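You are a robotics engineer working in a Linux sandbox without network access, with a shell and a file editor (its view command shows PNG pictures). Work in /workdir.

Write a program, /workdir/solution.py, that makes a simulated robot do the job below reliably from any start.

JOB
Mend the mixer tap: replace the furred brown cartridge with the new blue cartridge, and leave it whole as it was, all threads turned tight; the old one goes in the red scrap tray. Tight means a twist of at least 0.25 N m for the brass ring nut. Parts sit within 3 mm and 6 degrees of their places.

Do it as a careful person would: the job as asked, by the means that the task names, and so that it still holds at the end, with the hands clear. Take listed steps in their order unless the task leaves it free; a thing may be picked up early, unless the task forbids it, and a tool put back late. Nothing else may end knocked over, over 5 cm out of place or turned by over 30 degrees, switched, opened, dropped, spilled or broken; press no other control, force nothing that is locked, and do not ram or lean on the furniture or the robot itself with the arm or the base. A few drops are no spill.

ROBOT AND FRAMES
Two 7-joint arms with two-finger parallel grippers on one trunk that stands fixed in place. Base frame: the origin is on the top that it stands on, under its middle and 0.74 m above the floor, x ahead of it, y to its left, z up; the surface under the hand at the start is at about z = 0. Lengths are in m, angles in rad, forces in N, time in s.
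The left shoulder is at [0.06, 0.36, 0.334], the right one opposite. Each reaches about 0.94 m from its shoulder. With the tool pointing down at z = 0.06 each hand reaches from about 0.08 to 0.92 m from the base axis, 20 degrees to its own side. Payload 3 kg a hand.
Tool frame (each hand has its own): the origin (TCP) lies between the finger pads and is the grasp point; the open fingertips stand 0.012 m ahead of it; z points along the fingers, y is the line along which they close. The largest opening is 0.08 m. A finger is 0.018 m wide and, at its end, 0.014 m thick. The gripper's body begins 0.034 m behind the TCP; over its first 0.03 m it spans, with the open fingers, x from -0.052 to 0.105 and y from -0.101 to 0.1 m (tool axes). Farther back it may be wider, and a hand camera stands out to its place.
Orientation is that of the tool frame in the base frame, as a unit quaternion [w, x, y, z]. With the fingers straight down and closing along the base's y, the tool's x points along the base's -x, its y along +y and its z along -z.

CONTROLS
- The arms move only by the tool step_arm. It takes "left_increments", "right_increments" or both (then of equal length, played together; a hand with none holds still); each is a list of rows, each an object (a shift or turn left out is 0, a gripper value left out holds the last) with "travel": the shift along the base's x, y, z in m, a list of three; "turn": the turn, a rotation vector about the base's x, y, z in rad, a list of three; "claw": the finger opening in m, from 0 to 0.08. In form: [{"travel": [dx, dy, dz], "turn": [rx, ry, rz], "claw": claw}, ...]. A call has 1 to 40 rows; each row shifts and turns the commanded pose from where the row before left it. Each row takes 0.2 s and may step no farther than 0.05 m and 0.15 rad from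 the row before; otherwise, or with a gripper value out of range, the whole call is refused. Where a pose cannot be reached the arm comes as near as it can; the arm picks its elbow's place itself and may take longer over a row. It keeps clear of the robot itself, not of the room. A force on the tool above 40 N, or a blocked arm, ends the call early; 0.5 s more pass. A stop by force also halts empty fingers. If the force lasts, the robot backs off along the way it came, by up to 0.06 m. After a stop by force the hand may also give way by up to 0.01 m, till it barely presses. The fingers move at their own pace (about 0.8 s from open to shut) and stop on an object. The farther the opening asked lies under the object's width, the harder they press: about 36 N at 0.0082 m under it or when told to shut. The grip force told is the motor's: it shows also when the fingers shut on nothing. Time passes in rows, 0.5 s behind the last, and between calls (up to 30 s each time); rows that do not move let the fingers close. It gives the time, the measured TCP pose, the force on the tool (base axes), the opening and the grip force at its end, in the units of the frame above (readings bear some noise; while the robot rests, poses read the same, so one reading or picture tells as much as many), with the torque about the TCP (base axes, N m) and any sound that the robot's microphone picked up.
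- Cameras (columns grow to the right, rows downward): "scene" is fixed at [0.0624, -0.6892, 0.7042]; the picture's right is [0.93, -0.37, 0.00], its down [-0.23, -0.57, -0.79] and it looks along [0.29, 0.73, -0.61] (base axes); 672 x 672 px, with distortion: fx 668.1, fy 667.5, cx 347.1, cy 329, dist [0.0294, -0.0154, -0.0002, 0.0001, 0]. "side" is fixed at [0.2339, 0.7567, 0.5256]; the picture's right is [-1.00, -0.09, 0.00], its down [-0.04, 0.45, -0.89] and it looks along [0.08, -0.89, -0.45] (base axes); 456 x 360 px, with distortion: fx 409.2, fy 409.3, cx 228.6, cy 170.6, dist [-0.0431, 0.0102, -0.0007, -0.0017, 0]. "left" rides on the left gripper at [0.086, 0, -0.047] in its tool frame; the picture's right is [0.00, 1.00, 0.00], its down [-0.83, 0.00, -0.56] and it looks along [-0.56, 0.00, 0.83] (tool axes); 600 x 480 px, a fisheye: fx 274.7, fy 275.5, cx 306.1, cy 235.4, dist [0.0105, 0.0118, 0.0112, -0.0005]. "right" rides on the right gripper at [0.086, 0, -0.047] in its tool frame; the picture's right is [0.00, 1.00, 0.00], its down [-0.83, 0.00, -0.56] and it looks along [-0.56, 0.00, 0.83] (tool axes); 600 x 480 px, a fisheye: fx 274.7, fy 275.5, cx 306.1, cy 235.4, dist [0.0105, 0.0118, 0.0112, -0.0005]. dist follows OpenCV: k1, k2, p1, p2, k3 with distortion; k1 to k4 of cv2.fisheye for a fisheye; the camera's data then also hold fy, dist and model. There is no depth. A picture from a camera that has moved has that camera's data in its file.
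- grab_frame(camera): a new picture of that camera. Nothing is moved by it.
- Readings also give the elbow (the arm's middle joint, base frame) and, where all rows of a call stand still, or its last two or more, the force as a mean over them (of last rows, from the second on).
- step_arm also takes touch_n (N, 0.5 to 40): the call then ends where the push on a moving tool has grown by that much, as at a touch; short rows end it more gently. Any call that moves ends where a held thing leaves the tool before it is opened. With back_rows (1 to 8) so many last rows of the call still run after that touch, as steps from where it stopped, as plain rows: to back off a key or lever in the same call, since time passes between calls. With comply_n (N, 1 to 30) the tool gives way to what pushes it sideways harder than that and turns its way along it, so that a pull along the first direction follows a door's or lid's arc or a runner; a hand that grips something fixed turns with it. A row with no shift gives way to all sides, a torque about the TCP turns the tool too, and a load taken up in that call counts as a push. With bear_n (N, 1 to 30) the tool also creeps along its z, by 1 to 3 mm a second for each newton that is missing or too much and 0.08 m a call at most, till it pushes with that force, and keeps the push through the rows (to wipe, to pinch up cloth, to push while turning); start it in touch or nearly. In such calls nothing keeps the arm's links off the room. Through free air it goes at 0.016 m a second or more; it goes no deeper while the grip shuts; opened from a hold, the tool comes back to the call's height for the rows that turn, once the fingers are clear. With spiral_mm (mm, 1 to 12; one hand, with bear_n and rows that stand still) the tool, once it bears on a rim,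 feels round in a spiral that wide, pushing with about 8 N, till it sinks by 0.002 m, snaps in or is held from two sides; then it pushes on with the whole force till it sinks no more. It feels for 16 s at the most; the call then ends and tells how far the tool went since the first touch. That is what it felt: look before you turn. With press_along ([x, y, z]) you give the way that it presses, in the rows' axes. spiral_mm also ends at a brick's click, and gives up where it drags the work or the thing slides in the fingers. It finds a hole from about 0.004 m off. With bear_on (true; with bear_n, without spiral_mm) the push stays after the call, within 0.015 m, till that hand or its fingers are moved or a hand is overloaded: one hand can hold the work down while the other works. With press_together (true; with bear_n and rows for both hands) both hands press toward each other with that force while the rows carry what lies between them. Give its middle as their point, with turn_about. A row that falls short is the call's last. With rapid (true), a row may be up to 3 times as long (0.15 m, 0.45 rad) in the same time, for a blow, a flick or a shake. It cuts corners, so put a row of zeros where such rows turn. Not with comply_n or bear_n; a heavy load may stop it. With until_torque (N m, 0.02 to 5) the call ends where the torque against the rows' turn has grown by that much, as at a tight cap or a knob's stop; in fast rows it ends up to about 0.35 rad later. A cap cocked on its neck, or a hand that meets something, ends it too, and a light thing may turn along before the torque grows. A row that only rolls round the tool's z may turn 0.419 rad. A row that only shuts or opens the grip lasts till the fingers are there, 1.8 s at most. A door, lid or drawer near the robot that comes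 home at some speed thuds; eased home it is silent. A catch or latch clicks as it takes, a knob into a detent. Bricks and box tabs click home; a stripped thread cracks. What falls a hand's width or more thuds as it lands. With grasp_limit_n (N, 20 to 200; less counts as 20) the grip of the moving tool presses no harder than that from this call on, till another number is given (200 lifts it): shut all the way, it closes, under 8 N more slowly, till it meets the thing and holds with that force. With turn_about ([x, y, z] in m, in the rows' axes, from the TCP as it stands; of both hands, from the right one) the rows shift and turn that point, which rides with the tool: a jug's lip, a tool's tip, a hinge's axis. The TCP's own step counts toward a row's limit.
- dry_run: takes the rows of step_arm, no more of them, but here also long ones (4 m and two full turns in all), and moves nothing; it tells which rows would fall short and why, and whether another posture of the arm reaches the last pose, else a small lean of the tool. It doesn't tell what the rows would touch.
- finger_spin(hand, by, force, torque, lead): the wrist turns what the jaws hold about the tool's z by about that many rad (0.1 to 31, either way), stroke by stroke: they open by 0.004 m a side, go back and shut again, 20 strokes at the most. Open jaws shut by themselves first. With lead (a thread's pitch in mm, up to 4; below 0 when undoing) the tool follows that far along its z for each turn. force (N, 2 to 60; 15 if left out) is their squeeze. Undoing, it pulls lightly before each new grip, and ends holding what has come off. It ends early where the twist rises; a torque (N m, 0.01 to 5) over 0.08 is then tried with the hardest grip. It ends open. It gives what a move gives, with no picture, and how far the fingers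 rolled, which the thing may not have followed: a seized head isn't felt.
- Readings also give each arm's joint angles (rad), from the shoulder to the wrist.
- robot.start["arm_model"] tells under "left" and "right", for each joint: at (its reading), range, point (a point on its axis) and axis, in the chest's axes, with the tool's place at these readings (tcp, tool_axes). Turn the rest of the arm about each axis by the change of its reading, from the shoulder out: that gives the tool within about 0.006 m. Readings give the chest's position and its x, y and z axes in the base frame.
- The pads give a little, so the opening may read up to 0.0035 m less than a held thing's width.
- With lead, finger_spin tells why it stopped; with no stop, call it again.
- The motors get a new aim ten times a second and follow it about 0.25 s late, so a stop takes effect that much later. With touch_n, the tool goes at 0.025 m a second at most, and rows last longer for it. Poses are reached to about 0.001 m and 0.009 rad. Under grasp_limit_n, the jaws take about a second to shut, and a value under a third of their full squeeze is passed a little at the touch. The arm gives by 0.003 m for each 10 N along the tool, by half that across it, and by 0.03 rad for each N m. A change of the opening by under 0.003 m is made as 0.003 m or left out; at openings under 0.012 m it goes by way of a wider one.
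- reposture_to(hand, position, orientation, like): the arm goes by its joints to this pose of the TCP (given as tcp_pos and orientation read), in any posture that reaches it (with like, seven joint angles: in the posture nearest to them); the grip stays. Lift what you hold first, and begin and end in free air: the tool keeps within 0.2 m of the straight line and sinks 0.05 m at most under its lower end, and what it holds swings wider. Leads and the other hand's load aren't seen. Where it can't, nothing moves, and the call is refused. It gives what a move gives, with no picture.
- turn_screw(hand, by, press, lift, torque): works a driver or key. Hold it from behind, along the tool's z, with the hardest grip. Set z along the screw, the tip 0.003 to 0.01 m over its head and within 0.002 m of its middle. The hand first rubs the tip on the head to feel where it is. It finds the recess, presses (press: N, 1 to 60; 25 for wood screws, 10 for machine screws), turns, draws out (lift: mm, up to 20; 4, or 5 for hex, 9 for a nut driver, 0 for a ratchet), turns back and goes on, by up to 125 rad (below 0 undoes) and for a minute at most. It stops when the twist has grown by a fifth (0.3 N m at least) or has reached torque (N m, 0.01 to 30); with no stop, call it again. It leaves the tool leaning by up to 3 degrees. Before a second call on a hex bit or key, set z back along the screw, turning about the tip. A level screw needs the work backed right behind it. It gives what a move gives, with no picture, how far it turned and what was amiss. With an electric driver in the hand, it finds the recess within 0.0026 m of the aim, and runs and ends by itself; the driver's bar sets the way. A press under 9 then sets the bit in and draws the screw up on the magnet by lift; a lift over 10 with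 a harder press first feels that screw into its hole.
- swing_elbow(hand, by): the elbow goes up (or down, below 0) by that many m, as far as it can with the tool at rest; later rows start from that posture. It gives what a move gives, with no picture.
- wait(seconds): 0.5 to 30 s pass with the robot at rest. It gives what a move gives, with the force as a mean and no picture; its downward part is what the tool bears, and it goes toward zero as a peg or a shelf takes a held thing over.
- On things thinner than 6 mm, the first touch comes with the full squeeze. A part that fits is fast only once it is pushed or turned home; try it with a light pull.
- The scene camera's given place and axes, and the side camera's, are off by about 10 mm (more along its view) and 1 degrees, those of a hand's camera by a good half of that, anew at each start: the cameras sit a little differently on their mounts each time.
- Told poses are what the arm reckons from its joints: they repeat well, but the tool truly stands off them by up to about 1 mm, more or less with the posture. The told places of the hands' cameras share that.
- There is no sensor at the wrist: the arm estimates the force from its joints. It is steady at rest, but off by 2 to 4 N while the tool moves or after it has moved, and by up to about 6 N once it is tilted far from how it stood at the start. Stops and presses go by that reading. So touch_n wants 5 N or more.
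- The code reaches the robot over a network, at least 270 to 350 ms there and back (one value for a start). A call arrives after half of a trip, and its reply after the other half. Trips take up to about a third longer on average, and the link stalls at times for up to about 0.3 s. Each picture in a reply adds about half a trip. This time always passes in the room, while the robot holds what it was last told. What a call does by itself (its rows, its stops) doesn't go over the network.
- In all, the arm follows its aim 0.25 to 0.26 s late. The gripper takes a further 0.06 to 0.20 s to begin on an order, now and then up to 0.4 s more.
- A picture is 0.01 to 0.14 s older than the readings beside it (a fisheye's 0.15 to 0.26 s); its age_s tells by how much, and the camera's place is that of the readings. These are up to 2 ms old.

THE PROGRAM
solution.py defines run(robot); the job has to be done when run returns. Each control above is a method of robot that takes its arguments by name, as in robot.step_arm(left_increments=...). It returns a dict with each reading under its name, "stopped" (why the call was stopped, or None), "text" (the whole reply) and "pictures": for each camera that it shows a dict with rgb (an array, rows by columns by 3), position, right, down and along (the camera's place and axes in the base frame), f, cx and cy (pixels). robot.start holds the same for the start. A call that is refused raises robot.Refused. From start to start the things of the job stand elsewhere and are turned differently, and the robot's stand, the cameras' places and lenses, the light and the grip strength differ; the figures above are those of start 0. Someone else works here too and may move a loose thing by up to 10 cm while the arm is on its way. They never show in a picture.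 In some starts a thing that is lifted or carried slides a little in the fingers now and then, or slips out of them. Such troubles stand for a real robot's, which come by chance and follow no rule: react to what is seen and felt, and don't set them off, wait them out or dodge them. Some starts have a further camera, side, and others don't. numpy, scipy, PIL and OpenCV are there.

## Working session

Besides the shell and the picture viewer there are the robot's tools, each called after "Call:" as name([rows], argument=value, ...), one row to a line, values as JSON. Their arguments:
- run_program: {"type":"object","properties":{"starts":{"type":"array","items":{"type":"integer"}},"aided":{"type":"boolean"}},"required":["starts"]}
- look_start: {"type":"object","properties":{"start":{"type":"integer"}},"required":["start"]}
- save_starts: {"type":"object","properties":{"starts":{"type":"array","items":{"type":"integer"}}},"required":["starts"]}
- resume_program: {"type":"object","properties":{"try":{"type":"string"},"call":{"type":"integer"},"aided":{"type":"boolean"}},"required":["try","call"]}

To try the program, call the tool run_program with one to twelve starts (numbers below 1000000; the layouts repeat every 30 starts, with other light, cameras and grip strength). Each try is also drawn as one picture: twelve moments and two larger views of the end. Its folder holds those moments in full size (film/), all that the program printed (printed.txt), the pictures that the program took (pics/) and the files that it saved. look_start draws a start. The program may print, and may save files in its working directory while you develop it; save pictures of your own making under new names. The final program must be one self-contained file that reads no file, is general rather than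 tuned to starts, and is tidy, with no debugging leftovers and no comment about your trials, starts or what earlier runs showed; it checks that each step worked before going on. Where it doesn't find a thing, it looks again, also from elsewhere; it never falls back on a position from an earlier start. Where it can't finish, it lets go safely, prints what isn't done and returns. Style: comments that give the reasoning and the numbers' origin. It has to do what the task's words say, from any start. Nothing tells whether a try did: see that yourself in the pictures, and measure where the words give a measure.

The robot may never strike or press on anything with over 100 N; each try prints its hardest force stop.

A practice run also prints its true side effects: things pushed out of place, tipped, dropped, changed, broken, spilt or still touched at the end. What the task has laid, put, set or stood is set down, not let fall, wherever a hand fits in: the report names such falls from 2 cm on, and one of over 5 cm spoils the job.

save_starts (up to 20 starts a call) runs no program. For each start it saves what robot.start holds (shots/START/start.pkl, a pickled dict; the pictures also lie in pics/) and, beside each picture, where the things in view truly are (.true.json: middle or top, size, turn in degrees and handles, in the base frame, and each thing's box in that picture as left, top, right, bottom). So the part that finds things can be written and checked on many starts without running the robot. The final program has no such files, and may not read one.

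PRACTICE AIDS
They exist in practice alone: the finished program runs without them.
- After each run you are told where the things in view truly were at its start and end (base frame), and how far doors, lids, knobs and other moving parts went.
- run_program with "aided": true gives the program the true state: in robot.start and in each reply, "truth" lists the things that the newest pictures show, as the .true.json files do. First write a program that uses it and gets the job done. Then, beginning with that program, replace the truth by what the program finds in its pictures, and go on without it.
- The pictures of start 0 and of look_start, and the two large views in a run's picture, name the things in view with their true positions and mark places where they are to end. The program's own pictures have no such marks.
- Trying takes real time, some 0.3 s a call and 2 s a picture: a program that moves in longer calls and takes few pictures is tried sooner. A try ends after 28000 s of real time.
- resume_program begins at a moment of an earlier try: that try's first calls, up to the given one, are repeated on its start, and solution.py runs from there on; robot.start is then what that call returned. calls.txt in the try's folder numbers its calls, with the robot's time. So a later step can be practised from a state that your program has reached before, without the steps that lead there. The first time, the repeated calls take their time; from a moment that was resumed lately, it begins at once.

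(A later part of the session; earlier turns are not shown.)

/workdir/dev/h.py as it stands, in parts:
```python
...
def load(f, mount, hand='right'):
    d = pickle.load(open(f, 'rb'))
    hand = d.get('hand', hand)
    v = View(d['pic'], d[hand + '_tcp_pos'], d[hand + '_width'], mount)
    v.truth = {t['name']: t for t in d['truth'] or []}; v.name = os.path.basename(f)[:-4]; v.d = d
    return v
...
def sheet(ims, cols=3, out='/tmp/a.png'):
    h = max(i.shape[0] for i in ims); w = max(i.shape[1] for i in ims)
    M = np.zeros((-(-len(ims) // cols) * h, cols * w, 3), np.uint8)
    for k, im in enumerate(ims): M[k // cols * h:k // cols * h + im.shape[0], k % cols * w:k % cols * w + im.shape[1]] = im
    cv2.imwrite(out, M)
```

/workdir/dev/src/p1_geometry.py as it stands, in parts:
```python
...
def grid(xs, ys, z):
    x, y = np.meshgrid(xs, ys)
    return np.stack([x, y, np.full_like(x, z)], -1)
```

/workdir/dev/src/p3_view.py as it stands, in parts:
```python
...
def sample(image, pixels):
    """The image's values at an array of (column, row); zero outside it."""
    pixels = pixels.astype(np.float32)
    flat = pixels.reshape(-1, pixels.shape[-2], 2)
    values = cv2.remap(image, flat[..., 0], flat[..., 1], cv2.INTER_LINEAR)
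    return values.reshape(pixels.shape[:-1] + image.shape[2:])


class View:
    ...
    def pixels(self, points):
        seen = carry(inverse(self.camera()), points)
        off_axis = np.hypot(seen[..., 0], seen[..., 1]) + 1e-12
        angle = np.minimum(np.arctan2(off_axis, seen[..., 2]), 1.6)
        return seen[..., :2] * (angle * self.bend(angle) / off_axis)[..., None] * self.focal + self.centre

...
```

Call:
run_program(starts=[0,2,4,5,6,11,12,14,15,16,17,19], aided=true)

```text
start 0: the program ran to its end; ended at 44 s after 32 calls; force stops 0; side effects: none; picture: runs/016_start0/film.png
truly, at the start (base frame, m): spare mixer tap middle [0.251, -0.028, 0.069], turned -116.0 degrees; blue cartridge middle [0.246, 0.225, 0.039], turned -90.0 degrees; chrome dome middle [0.275, 0.021, 0.143], turned -116.0 degrees; chrome lever middle [0.258, -0.013, 0.18], turned -116.0 degrees; tap scrap top [0.246, -0.278, 0.004], turned -70.0 degrees; mixer tap leaflet middle [0.512, 0.168, 0.133], turned -84.0 degrees
truly, at the end (base frame, m): spare mixer tap middle [0.251, -0.028, 0.069], turned -116.0 degrees; blue cartridge middle [0.246, 0.225, 0.039], turned -90.0 degrees; chrome dome middle [0.275, 0.021, 0.143], turned -116.0 degrees; chrome lever middle [0.258, -0.013, 0.18], turned -116.0 degrees; tap scrap top [0.246, -0.278, 0.004], turned -70.0 degrees; white spares tray middle [0.248, 0.225, 0.007], turned -90.0 degrees; mixer tap leaflet middle [0.512, 0.168, 0.133], turned -84.0 degrees; red scrap tray middle [0.246, -0.278, 0.013], turned -70.0 degrees; wooden linen tray middle [0.408, 0.815, 0.015], turned -90.0 degrees; folded teal t-shirt middle [0.083, 0.771, 0.03], turned -89.0 degrees

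start 2: the program ran to its end; ended at 46 s after 32 calls; force stops 0; side effects: none; picture: runs/016_start2/film.png
truly, at the start (base frame, m): spare mixer tap middle [0.3, 0.083, 0.069], turned -123.0 degrees; blue cartridge middle [0.346, 0.325, 0.039], turned -90.0 degrees; chrome dome middle [0.33, 0.129, 0.143], turned -123.0 degrees; chrome lever middle [0.309, 0.097, 0.18], turned -123.0 degrees; tap scrap top [0.373, -0.157, 0.004], turned -74.0 degrees; mixer tap leaflet middle [0.578, 0.217, 0.133], turned -86.0 degrees; white spares tray middle [0.348, 0.325, 0.007], turned -90.0 degrees
truly, at the end (base frame, m): spare mixer tap middle [0.3, 0.083, 0.069], turned -123.0 degrees; blue cartridge middle [0.346, 0.325, 0.039], turned -90.0 degrees; chrome dome middle [0.33, 0.129, 0.143], turned -123.0 degrees; chrome lever middle [0.309, 0.097, 0.18], turned -123.0 degrees; tap scrap top [0.373, -0.157, 0.004], turned -74.0 degrees; mixer tap leaflet middle [0.578, 0.217, 0.133], turned -86.0 degrees; white spares tray middle [0.348, 0.325, 0.007], turned -90.0 degrees; red scrap tray middle [0.373, -0.157, 0.013], turned -74.0 degrees; folded teal t-shirt middle [0.183, 0.871, 0.03], turned -89.0 degrees

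start 4: the program ran to its end; ended at 43 s after 32 calls; force stops 0; side effects: none; picture: runs/016_start4/film.png
truly, at the start (base frame, m): spare mixer tap middle [0.38, 0.012, 0.069], turned -79.0 degrees; blue cartridge middle [0.346, 0.225, 0.039], turned -90.0 degrees; chrome dome middle [0.37, 0.066, 0.143], turned -79.0 degrees; chrome lever middle [0.377, 0.028, 0.18], turned -79.0 degrees; tap scrap top [0.362, -0.266, 0.004], turned -96.0 degrees; mixer tap leaflet middle [0.613, 0.21, 0.133], turned -85.0 degrees; white spares tray middle [0.348, 0.225, 0.007], turned -90.0 degrees; red scrap tray middle [0.362, -0.266, 0.013], turned -96.0 degrees
truly, at the end (base frame, m): spare mixer tap middle [0.38, 0.012, 0.069], turned -79.0 degrees; blue cartridge middle [0.346, 0.225, 0.039], turned -90.0 degrees; chrome dome middle [0.37, 0.066, 0.143], turned -79.0 degrees; chrome lever middle [0.377, 0.028, 0.18], turned -79.0 degrees; tap scrap top [0.362, -0.266, 0.004], turned -96.0 degrees; white spares tray middle [0.348, 0.225, 0.007], turned -90.0 degrees; mixer tap leaflet middle [0.613, 0.21, 0.133], turned -85.0 degrees; folded teal t-shirt middle [0.183, 0.771, 0.03], turned -89.0 degrees; red scrap tray middle [0.362, -0.266, 0.013], turned -96.0 degrees; folded teal t-shirt middle [0.189, 0.776, 0.01], turned -91.0 degrees

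start 5: the program ran to its end; ended at 48 s after 32 calls; force stops 0; side effects: none; picture: runs/016_start5/film.png
truly, at the start (base frame, m): spare mixer tap middle [0.279, 0.046, 0.069], turned -107.0 degrees; blue cartridge middle [0.246, 0.275, 0.039], turned -90.0 degrees; chrome dome middle [0.295, 0.098, 0.143], turned -107.0 degrees; chrome lever middle [0.284, 0.062, 0.18], turned -107.0 degrees; tap scrap top [0.317, -0.225, 0.004], turned -116.0 degrees; mixer tap leaflet middle [0.517, 0.247, 0.133], turned -93.0 degrees; red scrap tray middle [0.317, -0.225, 0.013], turned -116.0 degrees
truly, at the end (base frame, m): spare mixer tap middle [0.279, 0.046, 0.069], turned -107.0 degrees; blue cartridge middle [0.246, 0.275, 0.039], turned -90.0 degrees; chrome dome middle [0.295, 0.098, 0.143], turned -107.0 degrees; chrome lever middle [0.284, 0.062, 0.18], turned -107.0 degrees; tap scrap top [0.317, -0.225, 0.004], turned -116.0 degrees; white spares tray middle [0.248, 0.275, 0.007], turned -90.0 degrees; mixer tap leaflet middle [0.517, 0.247, 0.133], turned -93.0 degrees; red scrap tray middle [0.317, -0.225, 0.013], turned -116.0 degrees; wooden linen tray middle [0.408, 0.865, 0.015], turned -90.0 degrees

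start 6: the program ran to its end; ended at 47 s after 32 calls; force stops 0; side effects: none; picture: runs/016_start6/film.png
truly, at the start (base frame, m): spare mixer tap middle [0.271, -0.087, 0.069], turned -104.0 degrees; blue cartridge middle [0.246, 0.125, 0.039], turned -90.0 degrees; chrome dome middle [0.284, -0.034, 0.143], turned -104.0 degrees; chrome lever middle [0.275, -0.071, 0.18], turned -104.0 degrees; tap scrap top [0.317, -0.309, 0.004], turned -93.0 degrees; mixer tap leaflet middle [0.517, 0.1, 0.133], turned -87.0 degrees; red scrap tray middle [0.317, -0.309, 0.013], turned -93.0 degrees
truly, at the end (base frame, m): spare mixer tap middle [0.271, -0.087, 0.069], turned -104.0 degrees; blue cartridge middle [0.246, 0.125, 0.039], turned -90.0 degrees; chrome dome middle [0.284, -0.034, 0.143], turned -104.0 degrees; chrome lever middle [0.275, -0.071, 0.18], turned -104.0 degrees; tap scrap top [0.317, -0.309, 0.004], turned -93.0 degrees; white spares tray middle [0.248, 0.125, 0.007], turned -90.0 degrees; mixer tap leaflet middle [0.517, 0.1, 0.133], turned -87.0 degrees; red scrap tray middle [0.317, -0.309, 0.013], turned -93.0 degrees; wooden linen tray middle [0.408, 0.715, 0.015], turned -90.0 degrees; folded teal t-shirt middle [0.083, 0.671, 0.03], turned -89.0 degrees; folded teal t-shirt middle [0.089, 0.676, 0.01], turned -91.0 degrees

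start 11: the program ran to its end; ended at 37 s after 25 calls; force stops 0; side effects: none; picture: runs/016_start11/film.png
truly, at the start (base frame, m): spare mixer tap middle [0.427, -0.03, 0.069], turned -91.0 degrees; blue cartridge middle [0.346, 0.225, 0.039], turned -90.0 degrees; chrome dome middle [0.427, 0.025, 0.143], turned -91.0 degrees; chrome lever middle [0.427, -0.013, 0.18], turned -91.0 degrees; tap scrap top [0.368, -0.266, 0.004], turned -97.0 degrees; mixer tap leaflet middle [0.633, 0.195, 0.133], turned -89.0 degrees; red scrap tray middle [0.368, -0.266, 0.013], turned -97.0 degrees
truly, at the end (base frame, m): spare mixer tap middle [0.427, -0.03, 0.069], turned -91.0 degrees; blue cartridge middle [0.346, 0.225, 0.039], turned -90.0 degrees; chrome dome middle [0.427, 0.025, 0.143], turned -91.0 degrees; chrome lever middle [0.427, -0.013, 0.18], turned -91.0 degrees; tap scrap top [0.368, -0.266, 0.004], turned -97.0 degrees; mixer tap leaflet middle [0.633, 0.195, 0.133], turned -89.0 degrees; white spares tray middle [0.348, 0.225, 0.007], turned -90.0 degrees; red scrap tray middle [0.368, -0.266, 0.013], turned -97.0 degrees; folded teal t-shirt middle [0.183, 0.771, 0.03], turned -89.0 degrees; folded teal t-shirt middle [0.189, 0.777, 0.01], turned -91.0 degrees

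start 12: the program ran to its end; ended at 41 s after 29 calls; force stops 0; side effects: none; picture: runs/016_start12/film.png
truly, at the start (base frame, m): spare mixer tap middle [0.314, -0.066, 0.069], turned -90.0 degrees; blue cartridge middle [0.296, 0.175, 0.039], turned -90.0 degrees; chrome dome middle [0.314, -0.011, 0.143], turned -90.0 degrees; chrome lever middle [0.314, -0.049, 0.18], turned -90.0 degrees; tap scrap top [0.291, -0.282, 0.004], turned -98.0 degrees; mixer tap leaflet middle [0.532, 0.135, 0.133], turned -91.0 degrees
truly, at the end (base frame, m): spare mixer tap middle [0.314, -0.066, 0.069], turned -90.0 degrees; blue cartridge middle [0.296, 0.175, 0.039], turned -90.0 degrees; chrome dome middle [0.314, -0.011, 0.143], turned -90.0 degrees; chrome lever middle [0.314, -0.049, 0.18], turned -90.0 degrees; tap scrap top [0.291, -0.282, 0.004], turned -98.0 degrees; white spares tray middle [0.298, 0.175, 0.007], turned -90.0 degrees; mixer tap leaflet middle [0.532, 0.135, 0.133], turned -91.0 degrees; red scrap tray middle [0.291, -0.282, 0.013], turned -98.0 degrees; folded teal t-shirt middle [0.133, 0.721, 0.03], turned -89.0 degrees; folded teal t-shirt middle [0.139, 0.726, 0.01], turned -91.0 degrees; wooden linen tray middle [0.458, 0.765, 0.015], turned -90.0 degrees

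start 14: the program ran to its end; ended at 36 s after 24 calls; force stops 0; side effects: none; picture: runs/016_start14/film.png
truly, at the start (base frame, m): spare mixer tap middle [0.232, 0.066, 0.069], turned -100.0 degrees; blue cartridge middle [0.296, 0.275, 0.039], turned -90.0 degrees; chrome dome middle [0.242, 0.12, 0.143], turned -100.0 degrees; chrome lever middle [0.235, 0.083, 0.18], turned -100.0 degrees; tap scrap top [0.302, -0.202, 0.004], turned -83.0 degrees; mixer tap leaflet middle [0.556, 0.226, 0.133], turned -97.0 degrees
truly, at the end (base frame, m): spare mixer tap middle [0.232, 0.066, 0.069], turned -100.0 degrees; blue cartridge middle [0.296, 0.275, 0.039], turned -90.0 degrees; chrome dome middle [0.242, 0.12, 0.143], turned -100.0 degrees; chrome lever middle [0.235, 0.083, 0.18], turned -100.0 degrees; tap scrap top [0.302, -0.202, 0.004], turned -83.0 degrees; white spares tray middle [0.298, 0.275, 0.007], turned -90.0 degrees; mixer tap leaflet middle [0.556, 0.226, 0.133], turned -97.0 degrees; red scrap tray middle [0.302, -0.202, 0.013], turned -83.0 degrees; folded teal t-shirt middle [0.133, 0.821, 0.03], turned -89.0 degrees; folded teal t-shirt middle [0.139, 0.826, 0.01], turned -91.0 degrees

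start 15: the program ran to its end; ended at 43 s after 30 calls; force stops 0; side effects: none; picture: runs/016_start15/film.png
truly, at the start (base frame, m): spare mixer tap middle [0.319, -0.11, 0.069], turned -123.0 degrees; blue cartridge middle [0.296, 0.125, 0.039], turned -90.0 degrees; chrome dome middle [0.349, -0.064, 0.143], turned -123.0 degrees; chrome lever middle [0.328, -0.096, 0.18], turned -123.0 degrees; tap scrap top [0.31, -0.406, 0.004], turned -92.0 degrees; mixer tap leaflet middle [0.58, 0.057, 0.133], turned -89.0 degrees; red scrap tray middle [0.31, -0.406, 0.013], turned -92.0 degrees; white spares tray middle [0.298, 0.125, 0.007], turned -90.0 degrees
truly, at the end (base frame, m): spare mixer tap middle [0.319, -0.11, 0.069], turned -123.0 degrees; blue cartridge middle [0.296, 0.125, 0.039], turned -90.0 degrees; chrome dome middle [0.349, -0.064, 0.143], turned -123.0 degrees; chrome lever middle [0.328, -0.096, 0.18], turned -123.0 degrees; tap scrap top [0.31, -0.406, 0.004], turned -92.0 degrees; mixer tap leaflet middle [0.58, 0.057, 0.133], turned -89.0 degrees; white spares tray middle [0.298, 0.125, 0.007], turned -90.0 degrees; folded teal t-shirt middle [0.133, 0.671, 0.03], turned -89.0 degrees; red scrap tray middle [0.31, -0.406, 0.013], turned -92.0 degrees; folded teal t-shirt middle [0.139, 0.676, 0.01], turned -91.0 degrees; wooden linen tray middle [0.458, 0.715, 0.015], turned -90.0 degrees

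start 16: the program crashed; ended at 13 s after 8 calls; force stops 0; side effects: none; picture: runs/016_start16/film.png
truly, at the start (base frame, m): spare mixer tap middle [0.25, 0.093, 0.069], turned -79.0 degrees; blue cartridge middle [0.346, 0.325, 0.039], turned -90.0 degrees; chrome dome middle [0.239, 0.146, 0.143], turned -79.0 degrees; chrome lever middle [0.247, 0.109, 0.18], turned -79.0 degrees; tap scrap top [0.363, -0.2, 0.004], turned -112.0 degrees; mixer tap leaflet middle [0.608, 0.273, 0.133], turned -85.0 degrees; white spares tray middle [0.348, 0.325, 0.007], turned -90.0 degrees; red scrap tray middle [0.363, -0.2, 0.013], turned -112.0 degrees
truly, at the end (base frame, m): spare mixer tap middle [0.25, 0.093, 0.069], turned -79.0 degrees; blue cartridge middle [0.346, 0.325, 0.039], turned -90.0 degrees; chrome dome middle [0.239, 0.146, 0.143], turned -79.0 degrees; chrome lever middle [0.247, 0.109, 0.18], turned -79.0 degrees; tap scrap top [0.363, -0.2, 0.004], turned -112.0 degrees; white spares tray middle [0.348, 0.325, 0.007], turned -90.0 degrees; folded teal t-shirt middle [0.183, 0.871, 0.03], turned -89.0 degrees
Traceback (most recent call last):
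  File "solution.py", line 532, in run
    arm.move(tool_at(place, arm.middle_yaw(place) + (k * 48 - 120) * DEG)); arm.tag = 'calib'; arm.look()
    ~~~~~~~~^^^^^^^^^^^^^^^^^^^^^^^^^^^^^^^^^^^^^^^^^^^^^^^^^^^^^^^^^^^^^^
  File "solution.py", line 454, in move
    if self.play(rows):
       ~~~~~~~~~^^^^^^
  File "solution.py", line 429, in play
    raise Trouble('a pose was out of reach')
<run_path>.Trouble: a pose was out of reach

start 17: the program ran to its end; ended at 43 s after 29 calls; force stops 0; side effects: none; picture: runs/016_start17/film.png
truly, at the start (base frame, m): spare mixer tap middle [0.272, -0.124, 0.069], turned -16.0 degrees; blue cartridge middle [0.296, 0.125, 0.039], turned -90.0 degrees; chrome dome middle [0.22, -0.11, 0.143], turned -16.0 degrees; chrome lever middle [0.256, -0.12, 0.18], turned -16.0 degrees; tap scrap top [0.349, -0.411, 0.004], turned -117.0 degrees; mixer tap leaflet middle [0.551, 0.093, 0.133], turned -84.0 degrees; red scrap tray middle [0.349, -0.411, 0.013], turned -117.0 degrees
truly, at the end (base frame, m): spare mixer tap middle [0.272, -0.124, 0.069], turned -16.0 degrees; blue cartridge middle [0.296, 0.125, 0.039], turned -90.0 degrees; chrome dome middle [0.22, -0.11, 0.143], turned -16.0 degrees; chrome lever middle [0.256, -0.12, 0.18], turned -16.0 degrees; tap scrap top [0.349, -0.411, 0.004], turned -117.0 degrees; white spares tray middle [0.298, 0.125, 0.007], turned -90.0 degrees; red scrap tray middle [0.349, -0.411, 0.013], turned -117.0 degrees; folded teal t-shirt middle [0.133, 0.671, 0.03], turned -89.0 degrees; mixer tap leaflet middle [0.551, 0.093, 0.133], turned -84.0 degrees; folded teal t-shirt middle [0.139, 0.676, 0.01], turned -91.0 degrees; wooden linen tray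 middle [0.458, 0.715, 0.015], turned -90.0 degrees

start 19: the program ran to its end; ended at 43 s after 30 calls; force stops 0; side effects: none; picture: runs/016_start19/film.png
truly, at the start (base frame, m): spare mixer tap middle [0.259, 0.052, 0.069], turned -118.0 degrees; blue cartridge middle [0.296, 0.275, 0.039], turned -90.0 degrees; chrome dome middle [0.284, 0.101, 0.143], turned -118.0 degrees; chrome lever middle [0.266, 0.067, 0.18], turned -118.0 degrees; tap scrap top [0.308, -0.231, 0.004], turned -74.0 degrees; mixer tap leaflet middle [0.539, 0.188, 0.133], turned -95.0 degrees; white spares tray middle [0.298, 0.275, 0.007], turned -90.0 degrees
truly, at the end (base frame, m): spare mixer tap middle [0.259, 0.052, 0.069], turned -118.0 degrees; blue cartridge middle [0.296, 0.275, 0.039], turned -90.0 degrees; chrome dome middle [0.284, 0.101, 0.143], turned -118.0 degrees; chrome lever middle [0.266, 0.067, 0.18], turned -118.0 degrees; tap scrap top [0.308, -0.231, 0.004], turned -74.0 degrees; white spares tray middle [0.298, 0.275, 0.007], turned -90.0 degrees; mixer tap leaflet middle [0.539, 0.188, 0.133], turned -95.0 degrees; red scrap tray middle [0.308, -0.231, 0.013], turned -74.0 degrees; folded teal t-shirt middle [0.133, 0.821, 0.03], turned -89.0 degrees; folded teal t-shirt middle [0.139, 0.826, 0.01], turned -91.0 degrees
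```

```bash
cd /workdir; ls runs | tail -12; cat runs/*_start17/log.txt
```

```text
016_start0
016_start11
016_start12
016_start14
016_start15
016_start16
016_start17
016_start19
016_start2
016_start4
016_start5
016_start6
[0.0] l p=[ 0.4838 -0.0395  0.4227] yaw=-179.9 lean=[-0.  0.] F=[0. 0. 0.] Tz=0.00 w=0.0801 g=0 j7=0.76 
[0.0] r p=[ 0.4027 -0.5367  0.4252] yaw=180.0 lean=[ 0. -0.] F=[0. 0. 0.] Tz=0.00 w=0.0801 g=0 j7=-0.46 
[4.7] l p=[0.2992 0.6809 0.3996] yaw=-125.0 lean=[-0.2  0.2] F=[-1.  -0.7 -0.2] Tz=0.02 w=0.0801 g=0 j7=0.45 
[7.3] r p=[ 0.3593 -0.2503  0.3999] yaw=-180.0 lean=[-0.1 -0. ] F=[-0.5  0.8  0.9] Tz=0.17 w=0.0801 g=0 j7=0.04 
[11.3] r p=[0.3211 0.0796 0.3998] yaw=180.0 lean=[ 0. -0.] F=[-0.1  0.4  2. ] Tz=0.26 w=0.0801 g=0 j7=0.71 
[14.7] r p=[ 0.341  -0.0752  0.2502] yaw=150.2 lean=[-0.1  0.1] F=[-1.6  1.3  1.3] Tz=0.05 w=0.0801 g=0 j7=0.82 
[17.9] r p=[ 0.2326 -0.0422  0.3208] yaw=-145.3 lean=[ 0.4 -0. ] F=[-0.4  0.2  0.7] Tz=0.03 w=0.0801 g=0 j7=0.00 
[20.2] r p=[ 0.3002 -0.1331  0.2494] yaw=-115.5 lean=[-0.  0.] F=[-0.4  0.1 -0.1] Tz=0.04 w=0.0801 g=0 j7=-0.68 
[23.3] r p=[ 0.3008 -0.0195  0.3204] yaw=-56.1 lean=[-0.3 -0.1] F=[-0.5  0.8  0. ] Tz=-0.07 w=0.0801 g=0 j7=-1.39 
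[26.1] r p=[ 0.2325 -0.1113  0.2499] yaw=-8.1 lean=[ 0.3 -0. ] F=[0.9 1.1 0.7] Tz=0.12 w=0.0801 g=0 j7=-2.22 
[28.6] r p=[ 0.3424 -0.0765  0.3195] yaw=30.4 lean=[-0.5  0.4] F=[-0.1  0.2  1. ] Tz=0.05 w=0.0801 g=0 j7=-2.91 
[31.3] r p=[ 0.2198 -0.1106  0.2347] yaw=-16.4 lean=[ 0.1 -0.7] F=[0.2 0.7 0.2] Tz=0.07 w=0.0801 g=0 j7=-2.06 
# settle [ 0.22  -0.11   0.235]
[32.3] r p=[ 0.219  -0.1097  0.2351] yaw=-15.7 lean=[-0.2  0.1] F=[-0.6  0.7  0.9] Tz=0.00 w=0.0801 g=0 j7=-2.08 
[33.4] r p=[ 0.2204 -0.1094  0.2349] yaw=-16.3 lean=[-0.2  0.1] F=[-0.8  1.1  1.3] Tz=-0.03 w=0.0801 g=0 j7=-2.07 
[34.5] r p=[ 0.2198 -0.1103  0.2347] yaw=-15.7 lean=[ 0.4 -0.2] F=[-0.7  0.8  1.5] Tz=0.02 w=0.0801 g=0 j7=-2.08 
[37.0] r p=[ 0.2197 -0.1101  0.2351] yaw=-50.6 lean=[-0.2  0.2] F=[ 0.   0.  -0.4] Tz=-0.05 w=0.0801 g=0 j7=-1.56 
# settle [ 0.22  -0.11   0.235]
[39.4] r p=[ 0.2205 -0.1096  0.2354] yaw=-84.8 lean=[0.2 0.2] F=[-0.2  1.1  0.9] Tz=0.03 w=0.0801 g=0 j7=-1.05 
# settle [ 0.22  -0.11   0.235]
[40.5] r p=[ 0.2199 -0.1107  0.2352] yaw=-84.6 lean=[0.2 0. ] F=[ 0.   0.9 -0.1] Tz=0.01 w=0.0801 g=0 j7=-1.05 
[41.5] r p=[ 0.2205 -0.1097  0.2352] yaw=-84.6 lean=[0.1 0.1] F=[ 0.1  0.6 -0.2] Tz=0.06 w=0.0801 g=0 j7=-1.05 
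[42.6] r p=[ 0.2201 -0.1104  0.2353] yaw=-85.1 lean=[-0.1 -0.4] F=[-1.   0.3  0.3] Tz=0.01 w=0.0801 g=0 j7=-1.04 
```

```bash
cd /workdir/dev; tail -3 ../runs/016_start16/log.txt; grep -h "j7" ../runs/016_start14/log.txt | sed -n 4,11p | cut -c1-130; cat > t3.py <<'E'
from h import *
ims=[]
for s in (0,2,4,5,6,11,12,14,15,16,17,19):
    vs=[load(f,np.zeros(6)) for f in sorted(glob.glob(f'../runs/016_start{s}/*survey.pkl'))]
    G=grid(np.arange(0.0,0.85,0.003),np.arange(0.6,-0.75,-0.003),0.0)
    for v in vs:
        px=v.pixels(G); ims.append((sample(v.rgb*v.clear[...,None],px))[:,:,::-1].astype(np.uint8))
sheet(ims,6)
E
python t3.py
```

```text
[8.1] r p=[0.3203 0.0807 0.4   ] yaw=180.0 lean=[-0.2  0.1] F=[ 0.  -1.8 -1.4] Tz=0.02 w=0.0800 g=0 j7=0.99 
[10.3] r p=[0.3049 0.1163 0.2501] yaw=167.9 lean=[-0.2 -0.3] F=[-0.6  0.5 -0.8] Tz=0.12 w=0.0800 g=0 j7=1.34 
[13.3] r p=[0.2012 0.1493 0.3168] yaw=-134.7 lean=[-0.4  0.2] F=[-0.9  0.7 -0.8] Tz=0.05 w=0.0800 g=0 j7=0.49 right hand out of reach, approached as far as the arm can: row 8 (row 8: the arm would meet the other arm; short by 0.006 m and 0.052 rad)
[5.1] r p=[ 0.3595 -0.2503  0.3997] yaw=180.0 lean=[ 0.1 -0.1] F=[-2.   0.  -0.9] Tz=-0.01 w=0.0799 g=0 j7=0.40 
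[8.5] r p=[0.3199 0.0805 0.3998] yaw=-180.0 lean=[-0.1 -0. ] F=[ 0.1 -0.7  1.5] Tz=0.15 w=0.0799 g=0 j7=0.98 
[10.7] r p=[0.297  0.0905 0.2493] yaw=167.3 lean=[0.1 0.1] F=[-0.4 -2.   0.9] Tz=0.15 w=0.0799 g=0 j7=1.30 
[13.8] r p=[0.1877 0.1252 0.3206] yaw=-131.5 lean=[ 0.3 -0.1] F=[ 1.2 -0.1  0.2] Tz=-0.01 w=0.0799 g=0 j7=0.40 
[16.2] r p=[0.2557 0.0337 0.25  ] yaw=-95.5 lean=[0.  0.2] F=[0.3 1.7 0.1] Tz=0.03 w=0.0799 g=0 j7=-0.45 
[19.0] r p=[0.2549 0.148  0.3199] yaw=-42.3 lean=[-0.2 -0.3] F=[ 0.5 -2.4  0.9] Tz=-0.01 w=0.0799 g=0 j7=-1.19 
[21.9] r p=[0.1888 0.0544 0.2499] yaw=10.1 lean=[0.2 0.2] F=[ 1.1 -1.2  1. ] Tz=0.00 w=0.0799 g=0 j7=-2.14 
[24.3] r p=[0.2969 0.091  0.3196] yaw=47.2 lean=[-0.1 -0. ] F=[0.2 0.5 0. ] Tz=0.01 w=0.0799 g=0 j7=-2.90 
```

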